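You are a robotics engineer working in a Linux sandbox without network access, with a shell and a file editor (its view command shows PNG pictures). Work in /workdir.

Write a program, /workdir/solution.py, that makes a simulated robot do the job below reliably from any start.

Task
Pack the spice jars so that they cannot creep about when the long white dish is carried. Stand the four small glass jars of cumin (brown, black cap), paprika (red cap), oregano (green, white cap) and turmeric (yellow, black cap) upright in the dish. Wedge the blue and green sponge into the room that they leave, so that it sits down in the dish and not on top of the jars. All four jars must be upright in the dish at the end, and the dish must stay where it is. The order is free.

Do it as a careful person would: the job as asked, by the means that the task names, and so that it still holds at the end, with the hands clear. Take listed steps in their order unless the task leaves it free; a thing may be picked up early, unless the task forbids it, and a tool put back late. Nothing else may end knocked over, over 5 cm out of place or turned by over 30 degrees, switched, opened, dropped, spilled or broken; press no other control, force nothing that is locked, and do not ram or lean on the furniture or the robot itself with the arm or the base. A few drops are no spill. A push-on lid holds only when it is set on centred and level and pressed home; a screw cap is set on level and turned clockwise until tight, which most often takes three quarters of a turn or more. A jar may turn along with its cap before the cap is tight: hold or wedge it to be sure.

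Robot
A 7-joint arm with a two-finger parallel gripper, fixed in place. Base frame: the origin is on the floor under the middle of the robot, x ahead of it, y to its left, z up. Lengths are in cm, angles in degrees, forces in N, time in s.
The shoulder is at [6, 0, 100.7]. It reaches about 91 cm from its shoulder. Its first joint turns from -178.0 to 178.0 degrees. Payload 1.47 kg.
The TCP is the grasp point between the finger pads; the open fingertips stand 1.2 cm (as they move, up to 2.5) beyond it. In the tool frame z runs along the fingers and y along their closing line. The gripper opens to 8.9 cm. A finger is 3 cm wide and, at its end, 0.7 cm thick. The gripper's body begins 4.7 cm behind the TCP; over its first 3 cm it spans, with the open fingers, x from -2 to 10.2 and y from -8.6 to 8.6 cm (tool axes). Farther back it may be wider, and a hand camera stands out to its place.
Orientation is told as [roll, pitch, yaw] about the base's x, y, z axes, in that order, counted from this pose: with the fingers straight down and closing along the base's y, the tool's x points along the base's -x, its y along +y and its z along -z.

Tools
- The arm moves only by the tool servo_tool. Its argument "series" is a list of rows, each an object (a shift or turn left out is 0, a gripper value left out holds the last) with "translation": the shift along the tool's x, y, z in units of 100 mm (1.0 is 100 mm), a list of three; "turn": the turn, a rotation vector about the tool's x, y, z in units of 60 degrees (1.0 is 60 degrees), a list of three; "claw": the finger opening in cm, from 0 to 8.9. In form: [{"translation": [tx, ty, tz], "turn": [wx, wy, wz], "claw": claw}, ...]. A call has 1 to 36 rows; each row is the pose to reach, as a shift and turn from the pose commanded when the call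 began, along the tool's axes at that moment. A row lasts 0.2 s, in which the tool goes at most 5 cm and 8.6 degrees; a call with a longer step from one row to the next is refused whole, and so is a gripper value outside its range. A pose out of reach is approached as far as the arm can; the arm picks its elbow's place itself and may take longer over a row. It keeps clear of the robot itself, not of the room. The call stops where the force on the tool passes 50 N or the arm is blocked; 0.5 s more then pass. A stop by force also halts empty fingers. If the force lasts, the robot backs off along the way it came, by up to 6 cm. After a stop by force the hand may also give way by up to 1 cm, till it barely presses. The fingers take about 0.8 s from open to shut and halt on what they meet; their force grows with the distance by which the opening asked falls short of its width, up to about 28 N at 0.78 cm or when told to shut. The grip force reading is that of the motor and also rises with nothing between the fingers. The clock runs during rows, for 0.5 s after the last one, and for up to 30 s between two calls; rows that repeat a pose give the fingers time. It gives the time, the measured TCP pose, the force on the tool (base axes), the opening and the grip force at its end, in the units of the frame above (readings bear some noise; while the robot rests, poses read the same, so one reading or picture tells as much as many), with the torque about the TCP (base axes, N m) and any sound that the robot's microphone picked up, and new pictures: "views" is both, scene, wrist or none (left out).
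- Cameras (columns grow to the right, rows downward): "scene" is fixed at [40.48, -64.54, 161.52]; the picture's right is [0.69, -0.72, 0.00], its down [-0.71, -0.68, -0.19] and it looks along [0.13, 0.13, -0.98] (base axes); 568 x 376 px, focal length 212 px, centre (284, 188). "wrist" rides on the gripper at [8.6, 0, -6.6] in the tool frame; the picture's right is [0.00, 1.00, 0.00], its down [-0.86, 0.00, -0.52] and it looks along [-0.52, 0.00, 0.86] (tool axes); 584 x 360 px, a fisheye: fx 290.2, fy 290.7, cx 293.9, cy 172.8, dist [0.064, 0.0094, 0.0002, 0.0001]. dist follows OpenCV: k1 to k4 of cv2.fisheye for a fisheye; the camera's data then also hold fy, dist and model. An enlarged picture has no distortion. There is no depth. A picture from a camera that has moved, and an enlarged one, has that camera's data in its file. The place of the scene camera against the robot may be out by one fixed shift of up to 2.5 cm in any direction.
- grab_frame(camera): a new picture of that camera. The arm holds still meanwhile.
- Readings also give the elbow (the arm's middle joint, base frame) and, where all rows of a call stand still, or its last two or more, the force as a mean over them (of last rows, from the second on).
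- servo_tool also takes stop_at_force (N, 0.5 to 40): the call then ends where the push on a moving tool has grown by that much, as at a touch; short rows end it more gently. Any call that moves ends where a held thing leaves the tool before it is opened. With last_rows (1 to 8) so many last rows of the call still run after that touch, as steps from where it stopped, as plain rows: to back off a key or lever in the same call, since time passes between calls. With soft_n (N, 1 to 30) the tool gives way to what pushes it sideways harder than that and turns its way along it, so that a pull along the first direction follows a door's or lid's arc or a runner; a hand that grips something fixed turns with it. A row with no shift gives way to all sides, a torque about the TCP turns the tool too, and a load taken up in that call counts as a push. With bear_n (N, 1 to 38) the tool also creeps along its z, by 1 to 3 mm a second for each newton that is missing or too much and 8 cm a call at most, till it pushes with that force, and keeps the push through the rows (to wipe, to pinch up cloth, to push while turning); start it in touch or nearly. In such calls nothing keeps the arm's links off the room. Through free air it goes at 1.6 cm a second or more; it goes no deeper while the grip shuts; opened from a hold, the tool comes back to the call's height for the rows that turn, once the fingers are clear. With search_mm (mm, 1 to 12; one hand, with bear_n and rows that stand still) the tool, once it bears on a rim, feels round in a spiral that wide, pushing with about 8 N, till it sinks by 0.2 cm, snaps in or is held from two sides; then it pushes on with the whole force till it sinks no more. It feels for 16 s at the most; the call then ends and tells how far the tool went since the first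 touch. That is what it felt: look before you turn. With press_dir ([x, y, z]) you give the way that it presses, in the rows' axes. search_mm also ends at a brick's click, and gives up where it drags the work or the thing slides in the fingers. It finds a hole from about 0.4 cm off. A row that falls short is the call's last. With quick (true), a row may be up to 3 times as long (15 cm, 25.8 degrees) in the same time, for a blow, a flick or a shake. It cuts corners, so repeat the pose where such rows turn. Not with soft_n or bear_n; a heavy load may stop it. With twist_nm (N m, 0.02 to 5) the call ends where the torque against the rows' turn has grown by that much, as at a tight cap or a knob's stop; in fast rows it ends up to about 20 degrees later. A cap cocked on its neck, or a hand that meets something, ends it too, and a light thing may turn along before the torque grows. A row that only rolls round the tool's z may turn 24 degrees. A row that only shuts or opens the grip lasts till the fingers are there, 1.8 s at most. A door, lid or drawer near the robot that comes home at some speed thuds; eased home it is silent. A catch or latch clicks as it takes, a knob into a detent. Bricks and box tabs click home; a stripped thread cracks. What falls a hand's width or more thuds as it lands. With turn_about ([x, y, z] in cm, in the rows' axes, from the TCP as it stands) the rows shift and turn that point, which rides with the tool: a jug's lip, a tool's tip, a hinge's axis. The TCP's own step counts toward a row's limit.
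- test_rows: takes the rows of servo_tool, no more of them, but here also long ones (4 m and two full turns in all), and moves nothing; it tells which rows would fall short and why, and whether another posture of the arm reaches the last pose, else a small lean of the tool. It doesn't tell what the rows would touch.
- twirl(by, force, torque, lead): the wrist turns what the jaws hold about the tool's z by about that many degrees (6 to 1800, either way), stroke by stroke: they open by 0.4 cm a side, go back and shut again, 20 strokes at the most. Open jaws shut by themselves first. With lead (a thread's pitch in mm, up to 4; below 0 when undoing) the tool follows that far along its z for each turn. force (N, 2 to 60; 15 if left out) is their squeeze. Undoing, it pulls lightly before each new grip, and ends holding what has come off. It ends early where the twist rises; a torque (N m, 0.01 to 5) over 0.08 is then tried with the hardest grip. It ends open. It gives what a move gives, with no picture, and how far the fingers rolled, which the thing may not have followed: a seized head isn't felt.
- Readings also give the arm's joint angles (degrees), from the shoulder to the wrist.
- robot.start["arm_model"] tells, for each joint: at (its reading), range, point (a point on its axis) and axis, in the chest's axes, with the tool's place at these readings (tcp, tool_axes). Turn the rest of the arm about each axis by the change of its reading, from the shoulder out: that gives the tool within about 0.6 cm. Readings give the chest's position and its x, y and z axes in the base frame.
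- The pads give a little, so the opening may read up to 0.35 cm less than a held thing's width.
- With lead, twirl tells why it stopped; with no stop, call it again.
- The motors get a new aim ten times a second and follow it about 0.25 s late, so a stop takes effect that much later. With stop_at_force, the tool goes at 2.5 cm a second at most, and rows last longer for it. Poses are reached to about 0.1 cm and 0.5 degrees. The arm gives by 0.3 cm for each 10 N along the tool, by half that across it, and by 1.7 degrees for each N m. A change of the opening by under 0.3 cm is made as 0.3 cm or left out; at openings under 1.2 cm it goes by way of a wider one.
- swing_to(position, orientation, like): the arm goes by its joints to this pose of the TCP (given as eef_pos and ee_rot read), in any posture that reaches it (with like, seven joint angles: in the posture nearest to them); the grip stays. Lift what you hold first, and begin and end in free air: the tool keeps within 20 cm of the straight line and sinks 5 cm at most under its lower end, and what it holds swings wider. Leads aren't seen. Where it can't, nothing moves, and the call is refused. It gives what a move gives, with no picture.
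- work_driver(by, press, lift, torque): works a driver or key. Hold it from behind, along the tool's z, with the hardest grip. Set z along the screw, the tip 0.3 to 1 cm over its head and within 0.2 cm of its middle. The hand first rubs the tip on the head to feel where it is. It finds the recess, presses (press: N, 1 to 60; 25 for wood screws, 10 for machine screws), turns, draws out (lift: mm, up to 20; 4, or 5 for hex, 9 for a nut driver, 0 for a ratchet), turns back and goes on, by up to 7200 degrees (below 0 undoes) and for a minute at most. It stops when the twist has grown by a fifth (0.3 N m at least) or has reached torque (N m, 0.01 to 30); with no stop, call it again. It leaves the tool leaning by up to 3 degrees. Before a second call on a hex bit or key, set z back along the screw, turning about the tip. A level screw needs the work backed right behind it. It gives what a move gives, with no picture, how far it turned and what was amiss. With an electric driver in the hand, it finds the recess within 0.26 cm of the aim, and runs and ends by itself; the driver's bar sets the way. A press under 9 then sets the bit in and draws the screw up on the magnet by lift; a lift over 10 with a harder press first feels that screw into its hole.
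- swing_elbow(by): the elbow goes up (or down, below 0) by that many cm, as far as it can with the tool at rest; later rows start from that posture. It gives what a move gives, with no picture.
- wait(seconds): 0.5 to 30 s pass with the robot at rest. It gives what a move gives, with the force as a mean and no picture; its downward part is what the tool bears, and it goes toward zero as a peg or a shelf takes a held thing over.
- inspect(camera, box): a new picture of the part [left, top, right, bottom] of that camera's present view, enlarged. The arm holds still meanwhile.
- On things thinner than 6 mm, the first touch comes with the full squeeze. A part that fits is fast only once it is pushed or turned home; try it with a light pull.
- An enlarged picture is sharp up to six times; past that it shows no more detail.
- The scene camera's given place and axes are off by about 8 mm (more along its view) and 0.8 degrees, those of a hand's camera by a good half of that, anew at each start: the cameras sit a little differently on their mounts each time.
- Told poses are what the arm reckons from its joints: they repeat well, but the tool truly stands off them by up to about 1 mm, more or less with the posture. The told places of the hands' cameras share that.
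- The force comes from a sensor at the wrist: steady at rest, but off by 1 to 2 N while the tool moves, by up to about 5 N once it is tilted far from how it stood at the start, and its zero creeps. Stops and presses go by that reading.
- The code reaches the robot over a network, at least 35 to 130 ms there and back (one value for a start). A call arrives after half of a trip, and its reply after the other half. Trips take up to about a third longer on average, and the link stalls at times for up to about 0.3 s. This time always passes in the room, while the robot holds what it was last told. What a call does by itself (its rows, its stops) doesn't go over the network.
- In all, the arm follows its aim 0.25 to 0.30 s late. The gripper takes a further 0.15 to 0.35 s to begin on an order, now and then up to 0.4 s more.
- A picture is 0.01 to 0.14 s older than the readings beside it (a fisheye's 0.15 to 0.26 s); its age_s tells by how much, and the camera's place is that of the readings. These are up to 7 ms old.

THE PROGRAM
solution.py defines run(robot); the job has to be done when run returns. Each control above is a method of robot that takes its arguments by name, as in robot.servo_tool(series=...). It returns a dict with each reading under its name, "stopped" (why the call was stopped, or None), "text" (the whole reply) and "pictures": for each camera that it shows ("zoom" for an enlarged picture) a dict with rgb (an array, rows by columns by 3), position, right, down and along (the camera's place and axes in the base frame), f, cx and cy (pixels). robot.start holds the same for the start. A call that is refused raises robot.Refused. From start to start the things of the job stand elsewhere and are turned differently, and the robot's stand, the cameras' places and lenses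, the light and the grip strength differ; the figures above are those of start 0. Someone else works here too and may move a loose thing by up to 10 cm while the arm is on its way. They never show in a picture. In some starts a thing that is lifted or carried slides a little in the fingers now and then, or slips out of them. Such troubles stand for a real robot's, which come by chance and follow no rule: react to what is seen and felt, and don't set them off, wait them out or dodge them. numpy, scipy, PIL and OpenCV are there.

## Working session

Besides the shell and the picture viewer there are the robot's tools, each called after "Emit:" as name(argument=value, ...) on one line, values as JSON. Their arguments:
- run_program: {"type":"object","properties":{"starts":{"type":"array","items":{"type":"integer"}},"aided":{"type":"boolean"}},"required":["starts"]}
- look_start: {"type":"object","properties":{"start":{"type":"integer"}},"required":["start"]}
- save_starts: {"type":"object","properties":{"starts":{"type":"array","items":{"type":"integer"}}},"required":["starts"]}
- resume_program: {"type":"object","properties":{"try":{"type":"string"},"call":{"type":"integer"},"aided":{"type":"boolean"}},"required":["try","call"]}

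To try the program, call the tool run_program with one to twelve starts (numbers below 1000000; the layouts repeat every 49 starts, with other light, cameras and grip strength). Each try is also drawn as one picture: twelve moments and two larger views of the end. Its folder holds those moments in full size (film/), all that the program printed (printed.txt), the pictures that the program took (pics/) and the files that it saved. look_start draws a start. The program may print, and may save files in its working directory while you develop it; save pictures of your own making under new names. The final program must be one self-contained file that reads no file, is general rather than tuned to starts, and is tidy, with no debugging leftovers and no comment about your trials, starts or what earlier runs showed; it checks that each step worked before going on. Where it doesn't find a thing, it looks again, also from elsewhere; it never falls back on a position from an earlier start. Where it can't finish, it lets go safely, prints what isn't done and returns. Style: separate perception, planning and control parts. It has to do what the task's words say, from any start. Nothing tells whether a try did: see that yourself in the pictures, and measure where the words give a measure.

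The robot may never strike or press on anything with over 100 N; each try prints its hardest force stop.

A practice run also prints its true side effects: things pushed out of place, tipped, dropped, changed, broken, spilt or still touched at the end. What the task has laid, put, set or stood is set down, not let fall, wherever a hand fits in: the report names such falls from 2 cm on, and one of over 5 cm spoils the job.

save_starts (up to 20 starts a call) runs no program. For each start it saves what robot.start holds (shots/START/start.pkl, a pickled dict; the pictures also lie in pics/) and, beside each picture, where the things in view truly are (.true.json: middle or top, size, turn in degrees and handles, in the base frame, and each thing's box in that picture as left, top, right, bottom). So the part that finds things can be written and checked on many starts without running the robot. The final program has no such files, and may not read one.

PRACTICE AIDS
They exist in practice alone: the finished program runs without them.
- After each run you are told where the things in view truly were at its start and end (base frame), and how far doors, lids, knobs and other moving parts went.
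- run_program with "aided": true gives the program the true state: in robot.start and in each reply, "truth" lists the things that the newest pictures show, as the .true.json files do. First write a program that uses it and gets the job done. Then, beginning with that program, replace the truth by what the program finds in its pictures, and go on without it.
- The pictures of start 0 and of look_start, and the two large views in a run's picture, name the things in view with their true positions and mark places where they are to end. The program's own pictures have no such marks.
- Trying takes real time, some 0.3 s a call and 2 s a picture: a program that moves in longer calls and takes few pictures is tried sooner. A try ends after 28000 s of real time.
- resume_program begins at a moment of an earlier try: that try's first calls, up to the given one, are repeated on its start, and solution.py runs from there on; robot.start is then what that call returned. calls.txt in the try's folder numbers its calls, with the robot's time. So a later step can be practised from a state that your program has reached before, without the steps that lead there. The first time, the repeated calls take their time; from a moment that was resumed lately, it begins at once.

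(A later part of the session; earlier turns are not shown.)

```bash
cd /workdir && ls -la . src dev tmp runs && cat src/a_head.py
```

```text
.:
total 40
drwxr-xr-x  9 agent agent 4096 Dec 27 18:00 .
drwxr-xr-x 22 root  root  4096 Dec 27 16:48 ..
drwxr-xr-x  2 agent agent 4096 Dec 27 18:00 dev
drwxr-xr-x  2 agent agent 4096 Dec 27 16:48 pics
drwxr-xr-x  8 agent agent 4096 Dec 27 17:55 runs
drwxr-xr-x 41 agent agent 4096 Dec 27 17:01 shots
-rw-r--r--  1 agent agent 3410 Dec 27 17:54 solution.py
drwxr-xr-x  2 agent agent 4096 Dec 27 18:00 src
drwxr-xr-x  3 agent agent 4096 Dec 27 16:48 start0
drwxr-xr-x  2 agent agent 4096 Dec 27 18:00 tmp

dev:
total 40
drwxr-xr-x 2 agent agent 4096 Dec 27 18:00 .
drwxr-xr-x 9 agent agent 4096 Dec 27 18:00 ..
-rw-r--r-- 1 agent agent 2994 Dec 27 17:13 base.py
-rw-r--r-- 1 agent agent 1372 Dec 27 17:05 e1.py
-rw-r--r-- 1 agent agent 1569 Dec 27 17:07 e2.py
-rw-r--r-- 1 agent agent 1573 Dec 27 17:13 e3.py
-rw-r--r-- 1 agent agent  920 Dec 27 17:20 e4.py
-rw-r--r-- 1 agent agent 1825 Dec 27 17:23 e5.py
-rw-r--r-- 1 agent agent  416 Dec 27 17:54 e6.py
-rw-r--r-- 1 agent agent 2250 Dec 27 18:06 plantest.py

runs:
total 32
drwxr-xr-x 8 agent agent 4096 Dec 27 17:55 .
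drwxr-xr-x 9 agent agent 4096 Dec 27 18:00 ..
drwxr-xr-x 4 agent agent 4096 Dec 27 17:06 003_start1
drwxr-xr-x 4 agent agent 4096 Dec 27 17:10 004_start1
drwxr-xr-x 4 agent agent 4096 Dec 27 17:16 005_start1
drwxr-xr-x 4 agent agent 4096 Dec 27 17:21 006_start1
drwxr-xr-x 4 agent agent 4096 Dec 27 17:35 007_start1
drwxr-xr-x 4 agent agent 4096 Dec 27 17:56 008_start1

src:
total 44
drwxr-xr-x 2 agent agent  4096 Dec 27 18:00 .
drwxr-xr-x 9 agent agent  4096 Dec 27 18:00 ..
-rw-r--r-- 1 agent agent  6249 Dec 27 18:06 a_head.py
-rw-r--r-- 1 agent agent 24720 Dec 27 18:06 c_plan.py

tmp:
total 16916
drwxr-xr-x 2 agent agent    4096 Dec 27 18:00 .
drwxr-xr-x 9 agent agent    4096 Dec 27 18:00 ..
-rw-r--r-- 1 agent agent   27106 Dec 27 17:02 all.txt
-rw-r--r-- 1 agent agent     966 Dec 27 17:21 gp.py
-rw-r--r-- 1 agent agent    1006 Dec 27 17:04 kin.py
-rw-r--r-- 1 agent agent     926 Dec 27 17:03 lay.py
-rw-r--r-- 1 agent agent 1881794 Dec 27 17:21 m.png
-rw-r--r-- 1 agent agent     625 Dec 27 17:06 mont.py
-rw-r--r-- 1 agent agent    2028 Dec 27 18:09 p1.txt
-rw-r--r-- 1 agent agent    1986 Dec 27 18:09 p2.txt
-rw-r--r-- 1 agent agent    1052 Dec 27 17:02 sheet.py
-rw-r--r-- 1 agent agent 4710822 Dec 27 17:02 sheet0.png
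-rw-r--r-- 1 agent agent 4685505 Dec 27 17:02 sheet1.png
-rw-r--r-- 1 agent agent 4802110 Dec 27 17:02 sheet2.png
-rw-r--r-- 1 agent agent 1165642 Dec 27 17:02 sheet3.png
"""Pack four spice jars into the long white dish and wedge the sponge against them.

The jars go into one end of the dish as a two-by-two block, which fills its width.
The sponge is lowered lengthwise behind them, pushes them together and is then
twisted: two of its corners are squeezed between the long walls and a third sits
in the groove between the last two jars.

Parts: geometry and world model, perception, planning, control, the job.
Lengths are in cm, angles in degrees and forces in N, all in the base frame.
"""
from dataclasses import dataclass, field, replace
from itertools import islice

import cv2
import numpy as np
from scipy import ndimage
from scipy.optimize import least_squares
from scipy.spatial import ConvexHull
from scipy.spatial.transform import Rotation

# =============================================================================
# Geometry and world model
# =============================================================================

TABLE_Z = 91.0                              # nominal height of the table top
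JAR_COUNT = 4
JAR_RADIUS, JAR_HEIGHT, JAR_SHOULDER = 2.3, 10.7, 7.9
CAP_RADIUS, CAP_HEIGHT = 1.95, 1.8
DISH_OUTER, DISH_INNER = (13.25, 5.25), (12.85, 4.85)       # half sizes
DISH_FLOOR, DISH_HEIGHT = 0.4, 1.6
SPONGE_HALF, SPONGE_HEIGHT = (4.8, 3.3), 3.2
CARTON_HEIGHT = 7.5

UP = np.array([0.0, 0.0, 1.0])
SHOULDER = np.array([6.0, 0.0, 100.7])
TOOL_DOWN = np.diag([-1.0, 1.0, -1.0])      # the tool's axes at orientation [0, 0, 0]


class Trouble(Exception):
    """A step could not be planned or did not work; the text says which."""


def wrap(angle, period=360.0):
    return (angle + period / 2) % period - period / 2


def direction(angle):
    angle = np.radians(angle)
    return np.stack([np.cos(angle), np.sin(angle)], axis=-1)


def bearing(vector):
    return np.degrees(np.arctan2(vector[..., 1], vector[..., 0]))


def norm(vector):
    return np.linalg.norm(vector, axis=-1)


def azimuth(place):
    """The direction of a place as seen from the shoulder."""
    return bearing(place[..., :2] - SHOULDER[:2])


def radius(place):
    return norm(place[..., :2] - SHOULDER[:2])


def turn_matrix(angle):
    return np.column_stack([direction(angle), direction(angle + 90)])


def make_pose(xy, z, heading, lean):
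    """A pose is [x, y, z, heading, lean]; arrays of poses broadcast.

    The hand camera stands out toward the heading, the fingers lean that way from
    straight down, and their closing line is always level.
    """
    xy = np.asarray(xy, float)
    return np.stack(np.broadcast_arrays(xy[..., 0], xy[..., 1], z, heading, lean), axis=-1)


def tool_axes(pose):
    """The tool's x, y and z axes as the columns of a matrix."""
    heading, lean = np.radians(pose[..., 3]), np.radians(pose[..., 4:5])
    ahead = np.stack([np.cos(heading), np.sin(heading), 0 * heading], axis=-1)
    x = np.cos(lean) * ahead + np.sin(lean) * UP
    z = np.sin(lean) * ahead - np.cos(lean) * UP
    return np.stack([x, np.cross(z, x), z], axis=-1)


def raised(pose, height):
    return pose + np.array([0, 0, height, 0, 0])


def backed_off(pose, height):
    """The pose drawn back along the fingers until it stands higher by that much."""
    along = tool_axes(pose)[..., 2]
    result = np.array(pose)
    result[..., :3] += along * height / along[..., 2:]
    return result


def wrist_turn(pose):
    """The heading counted from the arm's own direction, which is what the last joint does."""
    return wrap(pose[..., 3] - azimuth(pose))


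def prism_distance(flat_distance, height_above):
    outside = np.hypot(np.maximum(flat_distance, 0), np.maximum(height_above, 0))
    return outside + np.minimum(np.maximum(flat_distance, height_above), 0)


@dataclass(eq=False)
class Jar:
    """An upright jar."""
    xy: np.ndarray
    base: float
    cap: str

    @property
    def top(self):
        return self.base + JAR_HEIGHT

    def footprint(self):
        return self.xy + JAR_RADIUS * direction(np.arange(0, 360, 20))

    def distance(self, points):
        off_axis, z = norm(points[..., :2] - self.xy), points[..., 2]
        return np.minimum(prism_distance(off_axis - JAR_RADIUS, z - self.base - JAR_SHOULDER),
                          prism_distance(off_axis - CAP_RADIUS, z - self.top))


@dataclass(eq=False)
class Slab:
    """A box-shaped thing that lies flat: the dish, the sponge or a carton."""
    xy: np.ndarray
    yaw: float
    half: tuple
    base: float
    height: float

    @property
    def top(self):
        return self.base + self.height

    def to_local(self, xy):
        return (xy - self.xy) @ turn_matrix(self.yaw)

    def to_world(self, local):
        return self.xy + np.asarray(local) @ turn_matrix(self.yaw).T

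    def footprint(self):
        corners = np.array([[1, 1], [-1, 1], [-1, -1], [1, -1], [1, 1]]) * self.half
        return self.to_world(np.linspace(corners[:-1], corners[1:], 6, endpoint=False).reshape(-1, 2))

    def flat_distance(self, xy):
        beyond = np.abs(self.to_local(xy)) - self.half
        return prism_distance(beyond[..., 0], beyond[..., 1])

    def distance(self, points):
        return prism_distance(self.flat_distance(points[..., :2]), points[..., 2] - self.top)


@dataclass
class World:
    """What is known to stand on the table."""
    table_z: float = TABLE_Z
    jars: list = field(default_factory=list)
    dish: Slab = None
    sponge: Slab = None
    cartons: list = field(default_factory=list)
    trodden: list = field(default_factory=list)     # points where things have stood: surely table

    def things(self, without=()):
        things = self.jars + self.cartons + [self.dish, self.sponge]
        return [thing for thing in things if thing is not None and thing not in without]

    def support_z(self, xy):
        in_dish = self.dish is not None and self.dish.flat_distance(xy) < -1.0
        return self.table_z + (DISH_FLOOR if in_dish else 0.0)

    def depth_on_table(self, xy):
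        """How far places lie inside the part of the table that things have stood on."""
        points = np.vstack(self.trodden + [thing.footprint() for thing in self.things()])
        edges = ConvexHull(points).equations
        return -(xy @ edges[:, :2].T + edges[:, 2]).max(axis=-1)
```

```bash
cd /workdir && cat src/c_plan.py
```

```text
# =============================================================================
# Planning
# =============================================================================

UPPER_ARM, FOREARM, WRIST_OFFSET, HAND_LENGTH = 29.8, 35.1, 7.6, 24.7
WRIST_REACH = (24.0, 64.0)                  # usable distances from shoulder to wrist
MAX_WRIST_TURN = 140.0
LEANS = np.arange(0, 49, 6.0)

JAR_GRIP_DEPTH = 3.1                        # TCP below the cap's top: the pads reach the glass
JAR_OPENINGS, JAR_RELEASE = (7.6, 6.2), 5.3
SPONGE_OPENING, SPONGE_GRIP, SPONGE_RELEASE = 8.9, 5.0, 7.3
CARRY_LIFTS = (2.5, 4.3, 8.6, 12.2)         # over the rim, the sponge, a carton, the jars
CRUISE_HEIGHT = 17.5                        # of the empty hand's TCP over the table
LANE = DISH_INNER[1] - JAR_RADIUS - 0.05    # of a packed jar from the dish's long axis
FIRST_ROW = JAR_RADIUS + 0.05 - DISH_INNER[0]
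HOMES = (FIRST_ROW,) * 2 + (FIRST_ROW + 2 * JAR_RADIUS,) * 2
LAST_ROW_LIMIT = -0.6                       # beyond it the sponge would not fit in behind a jar
GAP_COST = 1.5                              # per cm that a jar stops short
WEDGE_ANGLE = 31.0                          # of the wedged sponge against the dish
WEDGE_LAG = 2.5                             # by which the soft sponge stays behind the hand
WEDGE_SQUEEZE = 0.25                        # by which it is pressed into the jars


def box_points(xs, ys, zs, spacing):
    """Points on the surface of a box."""
    axes = [np.linspace(low, high, int(np.ceil(abs(high - low) / spacing)) + 1) for low, high in (xs, ys, zs)]
    grid = np.stack(np.meshgrid(*axes, indexing="ij"), axis=-1)
    surface = np.ones(grid.shape[:3], bool)
    surface[1:-1, 1:-1, 1:-1] = False
    return grid[surface]


def fingertip_reach(opening):
    return np.interp(opening, [2.0, 4.6, 6.6, 8.9], [2.5, 2.25, 1.87, 1.2])


def finger_parts(opening):
    """The convex parts of the finger on the +y side, each as points in the tool frame."""
    inner, tip = opening / 2, fingertip_reach(opening)
    link = np.linspace([0, inner + 1.8, tip - 4.4], [0, min(inner + 5.0, 8.7), tip - 7.5], 6)
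    return [box_points((-1.55, 1.55), (inner, inner + 0.75), (tip - 5.3, tip), 0.9),
            box_points((-1.0, 1.0), (inner + 0.75, inner + 1.45), (tip - 4.0, tip - 0.9), 1.05),
            box_points((-1.55, 1.55), (inner + 0.75, inner + 1.8), (tip - 5.3, tip - 4.0), 1.3),
            np.vstack([link + [0.8, 0, 0], link - [0.8, 0, 0]])]


def hand_points(opening):
    """The outline of fingers, gripper body and camera in the tool frame."""
    finger = np.vstack(finger_parts(opening))
    body = [box_points((-half, half), (-5.4, 5.4), (z, z), 1.4)
            for z, half in ((-4.7, 2.1), (-7.0, 2.5), (-10.0, 3.0), (-13.0, 3.6))]
    back_box = box_points((-5.9, -3.0), (-2.5, 2.5), (-12.6, -8.0), 1.7)
    camera = box_points((7.4, 11.2), (-1.6, 1.6), (-10.3, -6.4), 2.0)
    return np.vstack([finger, finger * [1, -1, 1], *body, back_box, camera])


def load_points(thing, grip):
    """The outline of a thing in the tool frame, once it is gripped at that pose."""
    outline = thing.footprint()
    layers = [np.column_stack([outline, np.full(len(outline), z)]) for z in (thing.base, thing.base + 3.0)]
    return (np.vstack(layers) - grip[:3]) @ tool_axes(grip)


def wrist_place(pose):
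    along = tool_axes(pose)[..., 2]
    axis_point = pose[..., :3] - HAND_LENGTH * along
    outward = axis_point - SHOULDER
    outward = outward - along * np.sum(outward * along, axis=-1, keepdims=True)
    return axis_point - WRIST_OFFSET * outward / norm(outward)[..., None]


def reach_margin(pose):
    """Positive where the arm gets to the pose without coming near its limits."""
    span = norm(wrist_place(pose) - SHOULDER)
    margin = np.minimum(span - WRIST_REACH[0], WRIST_REACH[1] - span)
    return np.minimum(margin, (MAX_WRIST_TURN - np.abs(wrist_turn(pose))) / 10)


def within_reach(pose):
    """The pose, drawn toward the shoulder as far as the arm's length needs."""
    pose = np.array(pose)
    while norm(wrist_place(pose) - SHOULDER) > WRIST_REACH[1] and radius(pose) > 30:
        pose[:2] -= 0.25 * direction(azimuth(pose))
    return pose


def arm_points(pose):
    """Points along the middle of the arm's links, with the elbow up."""
    wrist = wrist_place(pose)
    span = norm(wrist - SHOULDER)[..., None]
    line = (wrist - SHOULDER) / span
    above = UP - line * line[..., 2:]
    along = (UPPER_ARM ** 2 - FOREARM ** 2 + span ** 2) / (2 * span)
    height = np.sqrt(np.maximum(UPPER_ARM ** 2 - along ** 2, 0))
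    elbow = SHOULDER + along * line + height * above / norm(above)[..., None]
    flange = pose[..., :3] - 17.0 * tool_axes(pose)[..., 2]
    return np.stack([(SHOULDER + 2 * elbow) / 3, elbow, (3 * elbow + wrist) / 4, (elbow + wrist) / 2,
                     (elbow + 3 * wrist) / 4, wrist, (wrist + flange) / 2, flange], axis=-2)


def clearance(poses, points, obstacles, link_radius=6.0):
    """For each pose, the least distance of the tool-frame points and the arm from the obstacles."""
    placed = poses[..., None, :3] + points @ np.swapaxes(tool_axes(poses), -1, -2)
    arm = arm_points(poses)
    result = np.full(poses.shape[:-1], 9.0)
    for obstacle in obstacles:
        result = np.minimum(result, obstacle.distance(arm).min(axis=-1) - link_radius)
        near = norm(poses[..., :2] - obstacle.xy) < 30
        if near.any():
            result[near] = np.minimum(result[near], obstacle.distance(placed[near]).min(axis=-1))
    return result


def path_cost(paths, checks, least):
    """The cost of each of the paths [path, step, pose]; infinite if out of reach or too close.

    checks lists (steps, tool-frame points, obstacles) that have to stay `least` apart.
    """
    reach = reach_margin(paths).min(axis=-1)
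    room = np.where(reach >= 0, 9.0, -1.0)
    for steps, points, obstacles in checks:
        alive = room >= least
        room[alive] = np.minimum(room[alive], clearance(paths[alive][:, steps], points, obstacles).min(axis=-1))
    cost = (np.abs(paths[:, 0, 4]) / 12 + np.abs(wrist_turn(paths)).max(axis=-1) / 120
            + 0.4 * np.maximum(2.0 - reach, 0) + 2.0 * np.maximum(least + 0.8 - room, 0))
    return np.where(room >= least, cost, np.inf)


def with_retreat(grips, height):
    """The paths that lead from the gripping poses back along the fingers."""
    return np.stack([backed_off(grips, step) for step in np.linspace(0, height, 5)], axis=-2)


@dataclass
class Pick:
    grip: np.ndarray
    opening: float
    cost: float


@dataclass
class Put:
    """Poses with the load on its support: it comes down at the first and is let go at the last."""
    path: np.ndarray
    cost: float


@dataclass
class Transfer:
    thing: object
    pick: Pick
    put: Put
    purpose: str

    @property
    def cost(self):
        return self.pick.cost + self.put.cost


@dataclass
class Layout:
    """The packing's own frame: u runs from the jars' end to the free end, the sponge twists toward v.

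    The jars stand in two lanes. Where the fingers or the arm's length keep a jar from its home,
    it stops short, at most at its limit of u, and the sponge pushes it home later.
    """
    end: int
    side: int
    limits: tuple = (LAST_ROW_LIMIT,) * JAR_COUNT

    def yaw(self, dish):
        return dish.yaw + (0 if self.end > 0 else 180)

    def to_world(self, dish, uv):
        return dish.to_world(np.asarray(uv) * [self.end, self.end * self.side])

    def to_local(self, dish, xy):
        return dish.to_local(xy) * [self.end, self.end * self.side]

    def lanes(self, world):
        """The jars that stand properly in the lanes (+1, -1), from the end wall on."""
        lanes = {1: [], -1: []}
        for jar in sorted(world.jars, key=lambda jar: self.to_local(world.dish, jar.xy)[0]):
            u, v = self.to_local(world.dish, jar.xy)
            lane = lanes[1 if v > 0 else -1]
            slot = 2 * len(lane) + (v < 0)
            if abs(abs(v) - LANE) < 0.7 and slot < JAR_COUNT and FIRST_ROW - 0.8 < u < self.limits[slot] + 0.8:
                lane.append(jar)
        return lanes

    def packed(self, world):
        return sum(self.lanes(world).values(), [])

    def next_slot(self, world):
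        """The next slot's number and the (u, v) of its foremost free place."""
        lanes = self.lanes(world)
        side = 1 if len(lanes[1]) <= len(lanes[-1]) else -1
        ahead = [self.to_local(world.dish, jar.xy)[0] for jar in lanes[side]]
        u = ahead[0] + 2 * JAR_RADIUS + 0.1 if ahead else FIRST_ROW
        return 2 * len(ahead) + (side < 0), np.array([u, side * LANE])

    def block(self, world, us=HOMES):
        """Jars that stand in the slots at these values of u."""
        return [Jar(self.to_world(world.dish, (u, LANE * (-1) ** slot)), world.table_z + DISH_FLOOR, "")
                for slot, u in enumerate(us)]


def jar_picks(world, jar):
    """For each lean that works, the best way to grip the jar."""
    headings = azimuth(jar.xy) + np.arange(-120, 121, 10.0)
    others, picks = world.things(without=[jar]), {}
    for lean in LEANS:
        grips = make_pose(jar.xy, jar.top - JAR_GRIP_DEPTH, headings, lean)
        paths = np.concatenate([with_retreat(grips, 8.5), raised(grips, CARRY_LIFTS[0])[:, None]], axis=1)
        for penalty, opening in enumerate(JAR_OPENINGS):
            costs = path_cost(paths, [(slice(None), hand_points(opening), others)], 0.5) + penalty
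            best = np.argmin(costs)
            if costs[best] < (picks[lean].cost if lean in picks else np.inf):
                picks[lean] = Pick(grips[best], opening, costs[best])
    return picks


def jar_put(world, jar, track, base, lean, least):
    """The best way to lower a jar at the first place of the track and slide it to the last."""
    headings = azimuth(track[-1]) + np.arange(-130, 131, 5.0)
    slide = make_pose(track, base + JAR_HEIGHT - JAR_GRIP_DEPTH, headings[:, None], lean)
    paths = np.concatenate([raised(slide[:, :1], CARRY_LIFTS[0]), slide, with_retreat(slide[:, -1], 8.5)], axis=1)
    others, count = world.things(without=[jar]), len(track) + 1
    costs = path_cost(paths, [(slice(count, None), hand_points(JAR_RELEASE + 0.2), others),
                              (slice(0, count), hand_points(2 * JAR_RADIUS), others)], least)
    best = np.argmin(costs)
    return Put(slide[best], costs[best])


def slot_put(world, layout, jar, lean):
    """How a jar gets into the next slot. It comes down clear of walls and jars and slides along its lane."""
    slot, (u, v) = layout.next_slot(world)
    others = [other.xy for other in world.jars if other is not jar]
    best = Put(None, np.inf)
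    for gap in np.arange(0, max(layout.limits[slot] - u, 0) + 0.01, 0.6):
        if best.cost < GAP_COST * gap:
            break
        for run_up in np.arange(1.2, 7, 0.5):
            entry = layout.to_world(world.dish, (u + gap + run_up, v - np.sign(v) * 0.8))
            if all(norm(entry - other) > 2 * JAR_RADIUS + 1.3 for other in others):
                break
        track = layout.to_world(world.dish, np.linspace([u + gap + run_up - 0.8, v], [u + gap, v], 4))
        track = np.vstack([entry, track])
        if all(norm(track - other).min() > 2 * JAR_RADIUS - 0.3 for other in others):
            put = jar_put(world, jar, track, world.table_z + DISH_FLOOR, lean, 0.25)
            best = min(best, Put(put.path, put.cost + GAP_COST * gap), key=lambda put: put.cost)
    return best


def free_spots(world, thing, margin, room):
    """Places on the table with that much room around them and within easy reach, nearest first."""
    grid = np.stack(np.meshgrid(np.arange(-20, 80, 2.0), np.arange(-80, 80, 2.0)), axis=-1).reshape(-1, 2)
    grid = grid[(world.depth_on_table(grid) > margin) & (np.abs(radius(grid) - 48) < 17)]
    points = np.column_stack([grid, np.full(len(grid), world.table_z)])
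    grid = grid[np.min([other.distance(points) for other in world.things(without=[thing])], axis=0) > room]
    return grid[np.argsort(norm(grid - thing.xy) + np.maximum(radius(grid) - 56, 0) * 3)]


def jar_transfer(world, layout, jar):
    """The best way to move the jar straight into the next slot, or None."""
    best = None
    for lean, pick in jar_picks(world, jar).items():
        if best is None or pick.cost + lean / 12 < best.cost:
            transfer = Transfer(jar, pick, slot_put(world, layout, jar, lean), "pack")
            if transfer.cost < (best.cost if best else np.inf):
                best = transfer
    return best


def jar_relay(world, jar):
    """A way to set the jar down nearer the robot, where it can be gripped anew, or None."""
    picks = sorted(jar_picks(world, jar).values(), key=lambda pick: pick.cost)
    spots = free_spots(world, jar, JAR_RADIUS, 6.5)
    for spot in spots[norm(spots - jar.xy) > 4][:12]:
        for pick in picks[:2]:
            put = jar_put(world, jar, spot[None], world.table_z, pick.grip[4], 1.0)
            if np.isfinite(put.cost):
                return Transfer(jar, pick, put, "relay")
    return None


def sponge_poses(xy, yaw, top, hold):
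    """Hand poses for the sponge at xy with its +x end toward yaw, held at (shift along it, lean)."""
    shift, lean = hold
    height = top + 0.25 * np.sin(np.radians(np.abs(lean)))
    return make_pose(xy + shift * direction(yaw), height, yaw, lean)


def hold_cost(hold):
    """The least that picking and putting the sponge costs with that hold."""
    return abs(hold[0]) / 3 + abs(hold[1]) / 6


SPONGE_HOLDS = sorted(((shift, lean) for lean in np.arange(-30, 43, 6.0) for shift in (0, 1, -1, 2, -2)),
                      key=hold_cost)


def sponge_pick(world, hold):
    """The better of the two ways to take that hold of the sponge."""
    sponge = world.sponge
    grips = sponge_poses(sponge.xy, sponge.yaw + np.array([0.0, 180.0]), sponge.top, hold)
    paths = np.concatenate([with_retreat(grips, 10.0), raised(grips, CARRY_LIFTS[0])[:, None]], axis=1)
    tall = world.things(without=[sponge, world.dish])
    costs = path_cost(paths, [(slice(None), hand_points(SPONGE_OPENING), tall)], 0.6)
    best = np.argmin(costs)
    return Pick(grips[best], SPONGE_OPENING, costs[best] + abs(hold[0]) / 3)


def touching_u(angle, jars_uv):
    """How near to the packed end the sponge's middle comes, at that angle, before it touches a jar."""
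    us = np.arange(10, -3, -0.02)
    core = Slab(np.zeros(2), angle, tuple(np.subtract(SPONGE_HALF, 0.3)), 0, 0)
    offsets = jars_uv - np.column_stack([us, 0 * us])[:, None]
    return us[np.argmax(core.flat_distance(offsets).min(axis=1) < JAR_RADIUS + 0.3)]


def wedge_track(world, layout, first_angle):
    """Rows (u, angle) for the sponge's middle: where it comes down, the push and the twist."""
    standing = layout.to_local(world.dish, np.array([jar.xy for jar in layout.packed(world)]))
    home = layout.to_local(world.dish, np.array([jar.xy for jar in layout.block(world)]))
    push = np.linspace(touching_u(first_angle, standing) + 0.8, touching_u(first_angle, home) - WEDGE_SQUEEZE, 3)
    twist = [(touching_u(angle, home) - WEDGE_SQUEEZE, angle + WEDGE_LAG * angle / WEDGE_ANGLE)
             for angle in np.linspace(first_angle, WEDGE_ANGLE, 5)[1:]]
    return np.array([(u, first_angle) for u in push] + twist)


def wedge_put(world, layout, hold, tracks):
    """The best way to wedge the sponge in with that hold."""
    top = world.table_z + DISH_FLOOR + SPONGE_HEIGHT
    paths = []
    for track in tracks:
        centres = layout.to_world(world.dish, track * [1, 0])
        for flip in (0, 180):
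            slide = sponge_poses(centres, layout.yaw(world.dish) + layout.side * track[:, 1] + flip, top, hold)
            paths.append(np.vstack([raised(slide[0], CARRY_LIFTS[0]), slide, with_retreat(slide[-1], 10.0)]))
    paths, count = np.array(paths), len(tracks[0]) + 1
    standing = world.things(without=[world.sponge, world.dish])
    pushed = [thing for thing in standing if thing not in layout.packed(world)] + layout.block(world)
    costs = path_cost(paths, [(slice(count, None), hand_points(SPONGE_RELEASE), pushed),
                              (slice(3, count), hand_points(SPONGE_GRIP + 0.4), pushed),
                              (slice(0, 2), hand_points(SPONGE_GRIP + 0.4), standing)], 0.45)
    costs += np.repeat([track[0, 1] / 20 for track in tracks], 2)
    best = np.argmin(costs)
    return Put(paths[best, 1:count], costs[best])


def wedge_puts(world, layout):
    """Yields the holds with which the sponge can be wedged in, easy ones first, each with its way."""
    tracks = [wedge_track(world, layout, angle) for angle in (0.0, 12.0)]
    for hold in SPONGE_HOLDS:
        put = wedge_put(world, layout, hold, tracks)
        if np.isfinite(put.cost):
            yield hold, put


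def sponge_transfer(world, layout):
    """The best way to take the sponge from where it lies and wedge it in, or None."""
    best = None
    for hold, put in wedge_puts(world, layout):
        if best and best.cost < hold_cost(hold) + 0.5:
            break
        transfer = Transfer(world.sponge, sponge_pick(world, hold), put, "wedge")
        if transfer.cost < (best.cost if best else np.inf):
            best = transfer
    return best


def finished_block(world, layout):
    """The world as it will be once the jars stand in their lanes."""
    trodden = world.trodden + [jar.footprint() for jar in world.jars]
    return replace(world, jars=layout.block(world, layout.limits), trodden=trodden)


def sponge_relay(world, layout):
    """A way to lay the sponge where the packed jars will not keep the hand from it, or None."""
    later = finished_block(world, layout)
    later_holds = [hold for hold, _ in islice(wedge_puts(later, layout), 3)]
    picks = {hold: sponge_pick(world, hold) for hold in SPONGE_HOLDS}
    hold = min(picks, key=lambda hold: picks[hold].cost)
    if not later_holds or not np.isfinite(picks[hold].cost):
        return None
    others = world.things(without=[world.sponge])
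    tall = [thing for thing in others if thing is not world.dish]
    for spot in free_spots(world, world.sponge, 3.5, 6.5)[:60]:
        yaws = azimuth(spot) + np.arange(-90, 91, 30.0)
        grips = sponge_poses(spot, yaws, world.table_z + SPONGE_HEIGHT, hold)
        costs = path_cost(with_retreat(grips, 10.0), [(slice(None), hand_points(SPONGE_OPENING), tall)], 1.0)
        for index in np.argsort(costs)[:np.isfinite(costs).sum()]:
            laid = replace(later, sponge=replace(world.sponge, xy=spot, yaw=yaws[index], base=world.table_z))
            if min(sponge_pick(laid, later_hold).cost for later_hold in later_holds) < 6:
                return Transfer(world.sponge, picks[hold], Put(grips[index][None], costs[index]), "relay")
    return None


def rehearse(world, end, side):
    """Fills the slots and wedges the sponge in thought; gives the cost and the layout with its limits."""
    layout, us, cost = Layout(end, side), [], 0.0
    for _ in range(JAR_COUNT):
        partly = replace(world, jars=layout.block(world, us), sponge=None)
        best = Put(None, np.inf)
        for lean in LEANS:
            if lean / 6 < best.cost:
                put = slot_put(partly, layout, None, lean)
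                best = min(best, Put(put.path, put.cost + lean / 12), key=lambda put: put.cost)
        if best.path is None:
            return np.inf, layout
        us.append(layout.to_local(world.dish, best.path[-1, :2])[0])
        cost += best.cost
    layout = Layout(end, side, tuple(np.add(us, [0.1, 0.1, 0.7, 0.7])))
    later = finished_block(world, layout)
    wedge = min((put.cost for _, put in islice(wedge_puts(later, layout), 4)), default=np.inf)
    direct = sponge_transfer(later, layout) if np.isfinite(wedge) else None
    return cost + min(direct.cost if direct else np.inf, wedge + 8.0), layout


def choose_layout(world):
    cost, layout = min((rehearse(world, end, side) for end in (1, -1) for side in (1, -1)),
                       key=lambda rehearsal: rehearsal[0])
    if not np.isfinite(cost):
        raise Trouble("the hand cannot work at either end of the dish")
    return layout


def next_transfer(world, layout):
    """What to move next, and how."""
    loose = [jar for jar in world.jars if jar not in layout.packed(world)]
    if not loose:
        transfer = sponge_transfer(world, layout) or sponge_relay(world, layout)
        if transfer is None:
            raise Trouble("the hand finds no way to take the sponge and wedge it in")
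        return transfer
    if world.dish.flat_distance(world.sponge.xy) < 0 or not sponge_transfer(finished_block(world, layout), layout):
        transfer = sponge_relay(world, layout)
        if transfer:
            return transfer
    loose.sort(key=lambda jar: (world.dish.flat_distance(jar.xy) > 5, -radius(jar.xy)))
    for plan in (lambda jar: jar_transfer(world, layout, jar), lambda jar: jar_relay(world, jar)):
        for jar in loose:
            transfer = plan(jar)
            if transfer:
                return transfer
    raise Trouble("the hand finds no way to move another jar into the dish")


def poses_along(places, start, goal, count):
    """Evenly spaced poses along the polylines [line, corner, xy], turning from start to goal."""
    lengths = np.cumsum(norm(np.diff(places, axis=1, prepend=places[:, :1])) + 1e-6, axis=1)
    share = np.linspace(0, 1, count)
    xy = np.array([[np.interp(share * length[-1], length, line[:, k]) for k in (0, 1)]
                   for line, length in zip(places, lengths)]).transpose(0, 2, 1)
    turn = np.interp(share, [0.15, 0.85], [wrist_turn(start), wrist_turn(goal)])
    return make_pose(xy, np.interp(share, [0, 1], [start[2], goal[2]]), azimuth(xy) + turn,
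                     np.interp(share, [0, 1], [start[4], goal[4]]))


def carry_path(world, thing, grip, goal, opening):
    """Poses that carry a thing from above the grip to above the goal, as low as can be.

    The way leads around what stands on the table rather than over it, so that a thing that
    slips out has not far to fall.
    """
    points = np.vstack([hand_points(opening), load_points(thing, grip)])
    others = world.things(without=[thing])
    ends = np.array([grip[:2], goal[:2]])
    axes = [np.arange(low - 16, high + 16, 3.0) for low, high in zip(ends.min(axis=0), ends.max(axis=0))]
    vias = np.stack(np.meshgrid(*axes), axis=-1).reshape(-1, 2)
    vias = np.vstack([ends.mean(axis=0), vias[world.depth_on_table(vias) > 0]])
    lines = np.stack(np.broadcast_arrays(ends[0], vias, ends[1]), axis=1)
    lines = lines[np.argsort(norm(np.diff(lines, axis=1)).sum(axis=1), kind="stable")]
    for lift in CARRY_LIFTS:
        height = grip[2] - thing.base + world.table_z + lift
        start, end = raised(grip, height - grip[2]), raised(goal, height - goal[2])
        paths = poses_along(lines, start, end, 41)
        if lift == CARRY_LIFTS[-1]:
            paths = np.array([[within_reach(pose) for pose in paths[0]]])
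        at_ends = clearance(np.array([start, end]), points, others) - 0.15
        from_ends = norm(paths[..., None, :2] - ends)
        for margin in (1.5, 0.7):
            wanted = np.minimum((at_ends + 0.2 * from_ends).min(axis=-1), margin)
            for path, room in zip(paths, wanted):
                if reach_margin(path).min() >= -0.2 and is_clear(path, points, others, room, world):
                    return path
    raise Trouble("there is no free way to carry it")


def is_clear(path, points, obstacles, room, world):
    """Whether the points keep that much room along the path; the dish's rim may pass closer."""
    tall = [thing for thing in obstacles if thing is not world.dish]
    return all((clearance(path[::stride], points, tall) >= room[::stride]).all() for stride in (8, 1))


def cruise_path(start, goal):
    """Poses for the empty hand between two poses that are above everything."""
    def polar(pose):
        return np.array([azimuth(pose), radius(pose), pose[2], wrist_turn(pose), pose[4]])
    angle, distance, z, turn, lean = np.linspace(polar(start), polar(goal), 21).T
    poses = make_pose(SHOULDER[:2] + distance[:, None] * direction(angle), z, angle + turn, lean)
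    return np.array([within_reach(pose) for pose in poses[1:-1]] + [goal])


def look_pose(target, distance, turn=0.0, lean=31.0):
    """The pose from which the hand camera sees the target, between and ahead of the fingers."""
    pose = make_pose(target[:2], target[2], azimuth(target) + turn, lean)
    sight = np.array([-np.sin(np.radians(29)), 0, np.cos(np.radians(29))])
    pose[:3] -= tool_axes(pose) @ (np.array([8.6, 0, -6.6]) + distance * sight)
    return within_reach(pose)
```

```bash
cd /workdir && cat dev/base.py dev/e6.py dev/plantest.py tmp/mont.py
```

```text
import numpy as np, cv2, pickle
from scipy.spatial.transform import Rotation as Rot
R0=np.diag([-1.,1,-1])
def rot_from_rpy(rpy): return Rot.from_euler('xyz',rpy,degrees=True).as_matrix()@R0
def rpy_from_rot(R): return Rot.from_matrix(R@R0.T).as_euler('xyz',degrees=True)
def tool_rot(heading,lean=0.0):
    """camera side (tool x) points to heading; fingers lean toward the heading by lean"""
    h,l=np.radians(heading),np.radians(lean)
    d=np.array([np.cos(h),np.sin(h),0]);up=np.array([0,0,1.])
    z=np.sin(l)*d-np.cos(l)*up; x=np.cos(l)*d+np.sin(l)*up
    return np.column_stack([x,np.cross(z,x),z])
class Arm:
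    def __init__(s,robot): s.r=robot; s.last=robot.start; s.log=[]
    @property
    def p(s): return np.array(s.last['eef_pos'],float)
    @property
    def R(s): return rot_from_rpy(s.last['ee_rot'])
    def move(s,p,R=None,claw=None,step=4.0,hold=0,**kw):
        p0,Ra=s.p,s.R
        if R is None: R=Ra
        t=Ra.T@(np.array(p,float)-p0); w=Rot.from_matrix(Ra.T@R).as_rotvec(degrees=True)
        n=int(max(1,np.ceil(np.linalg.norm(t)/step),np.ceil(np.linalg.norm(w)/8)))
        rows=[]
        for i in list(range(1,n+1))+[n]*hold:
            r={'translation':(t*i/n/10).tolist(),'turn':(w*i/n/60).tolist()}
            if claw is not None: r['claw']=claw
            rows.append(r)
        s.last=s.r.servo_tool(series=rows,**kw)
        if s.last['stopped']: print('STOPPED',s.last['stopped'])
        return s.last
    def swing(s,p,R,like=None):
        kw={} if like is None else {'like':list(like)}
        s.last=s.r.swing_to(position=list(map(float,p)),orientation=rpy_from_rot(R).tolist(),**kw)
        return s.last
    def show(s,tag=''):
        l=s.last
        print(tag,l['clock'],l['eef_pos'],l['ee_rot'],'F',l['ft_force'],'T',l['ft_torque'],'gap',l['finger_gap'],l['finger_force'],'q',l['joint angles'])
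def things(rep,name): return [t for t in rep['truth'] if t['name']==name] if isinstance(rep['truth'],list) else None
def tr(rep,names=('spice jar','sponge','dish of apple slices')):
    for t in rep['truth']:
        if t['name'] in names: print('   ',t['name'],t['centre'],t.get('yaw',''),t.get('tilt',''),t.get('corners',''),t.get('top_z',''))
Z=np.array([0,0,1.])
def dishof(rep):
    t=[t for t in rep['truth'] if t['name']=='dish of apple slices'][0]
    y=np.radians(t['yaw']);U=np.array([np.cos(y),np.sin(y),0]);V=np.array([-U[1],U[0],0])
    return np.array(t['centre'][:2]+[91.4]),U,V,t
def rel(rep,tag=''):
    d,U,V,t=dishof(rep)
    print(tag,'dish',t['centre'],t['yaw'],t['tilt'],'F',rep.get('ft_force'))
    f=lambda p:(round(float((np.array(p)-d)@U),2),round(float((np.array(p)-d)@V),2),p[2])
    for x in rep['truth']:
        if x['name']=='spice jar' and abs(f(x['centre'])[0])<14 and abs(f(x['centre'])[1])<6: print('     jar',f(x['centre']),x['tilt'])
        if x['name']=='sponge' and abs(f(x['centre'])[0])<14 and abs(f(x['centre'])[1])<6: print('     sponge',f(x['centre']),[f(c)[:2] for c in x['corners']],x['top_z'])
def run(robot):
    a=Arm(robot)
    a.show('resumed')
    a.move(a.p,views='both');rel(a.last,'high');tr(a.last)
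    t=a.p;t[2]=100.3;a.move(t,step=3,views='both');a.show();rel(a.last,'low')
    a.move(t-2*Z,stop_at_force=2,step=0.5,views='both');a.show();rel(a.last,'touch')
    a.move(a.p,claw=5.4,hold=1,views='both');a.show();rel(a.last,'open')
    a.move(a.p+2*Z,views='both',step=2);a.show();rel(a.last,'up')
import sys,os,json,pickle,time
exec(open('src/a_head.py').read()+open('src/c_plan.py').read())
def world_from_truth(things):
    w=World()
    for t in things:
        if t['name']=='spice jar': w.jars.append(Jar(np.array(t['centre'][:2]),t['centre'][2]-5.2,''))
        if t['name']=='dish of apple slices': w.dish=Slab(np.array(t['centre'][:2]),t['yaw'],DISH_OUTER,91.,DISH_HEIGHT)
        if t['name']=='tea box': w.cartons.append(Slab(np.array(t['centre'][:2]),t['yaw'],(6.5,3.25),91.,7.5))
        if t['name']=='sponge':
            c=np.array(t['corners'])[:,:2];e=[c[1]-c[0]+c[2]-c[3],c[2]-c[1]+c[3]-c[0]];e=max(e,key=norm)
            w.sponge=Slab(c.mean(0),float(bearing(e)),SPONGE_HALF,t['top_z']-3.2,SPONGE_HEIGHT)
    return w
def simulate(w):
    t0=time.time();w.trodden=[t.footprint() for t in w.things()]
    out=[]
    try:
        lay=choose_layout(w);out.append(('near' if radius(lay.to_world(w.dish,(-10,0)))<radius(w.dish.xy) else 'far')+f' {time.time()-t0:.0f}s')
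        for k in range(10):
            tr=next_transfer(w,lay);th=tr.thing;g=tr.put.path[-1]
            path=carry_path(w,th,tr.pick.grip,tr.put.path[0],4.6 if isinstance(th,Jar) else 5.4)
            s=f"{tr.purpose[0]}{'J' if isinstance(th,Jar) else 'S'} l{g[4]:.0f} c{tr.cost:.1f} h{path[0,2]-tr.pick.grip[2]:.0f}"
            if isinstance(th,Jar):
                if tr.purpose=='pack':
                    gap=lay.to_local(w.dish,g[:2])[0]-lay.next_slot(w)[1][0]
                    if gap>.1: s+=f' g{gap:.1f}'
                th.xy=g[:2].copy();th.base=w.support_z(th.xy)
            else:
                sh=(tr.pick.grip[:2]-th.xy)@direction(tr.pick.grip[3]);s+=f' x{sh:.0f}'
                th.xy=g[:2]-sh*direction(g[3]);th.yaw=g[3]
            out.append(s)
            if tr.purpose=='wedge': break
        else: out.append('FAIL loop')
    except Trouble as e: out.append('FAIL '+str(e))
    return ' | '.join(out)+f' {time.time()-t0:.0f}s'
if __name__=='__main__':
    ids=[int(x) for x in sys.argv[1:]] or sorted(int(d) for d in os.listdir('shots') if os.path.exists(f'shots/{d}/start.pkl'))
    for i in ids:
        t=json.load(open(f'shots/{i}/pics/000_scene.true.json'))['things']
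        print(i,simulate(world_from_truth(t)),flush=True)
import sys,cv2,numpy as np
out,cols,w=sys.argv[1],int(sys.argv[2]),int(sys.argv[3])
ims=[cv2.imread(f) for f in sys.argv[4:]]
ims=[cv2.resize(i,(w,int(round(i.shape[0]*w/i.shape[1]))),interpolation=cv2.INTER_AREA if i.shape[1]>w else cv2.INTER_CUBIC) for i in ims]
for i,f in zip(ims,sys.argv[4:]): cv2.putText(i,f.split('/')[-1][:-4],(3,14),0,0.45,(0,255,255),1)
rows=[]
for k in range(0,len(ims),cols):
    r=ims[k:k+cols];h=max(i.shape[0] for i in r)
    r=[np.pad(i,((0,h-i.shape[0]),(0,0),(0,0))) for i in r]
    r=np.hstack(r);rows.append(np.pad(r,((0,0),(0,cols*w-r.shape[1]),(0,0))))
cv2.imwrite(out,np.vstack(rows))
```

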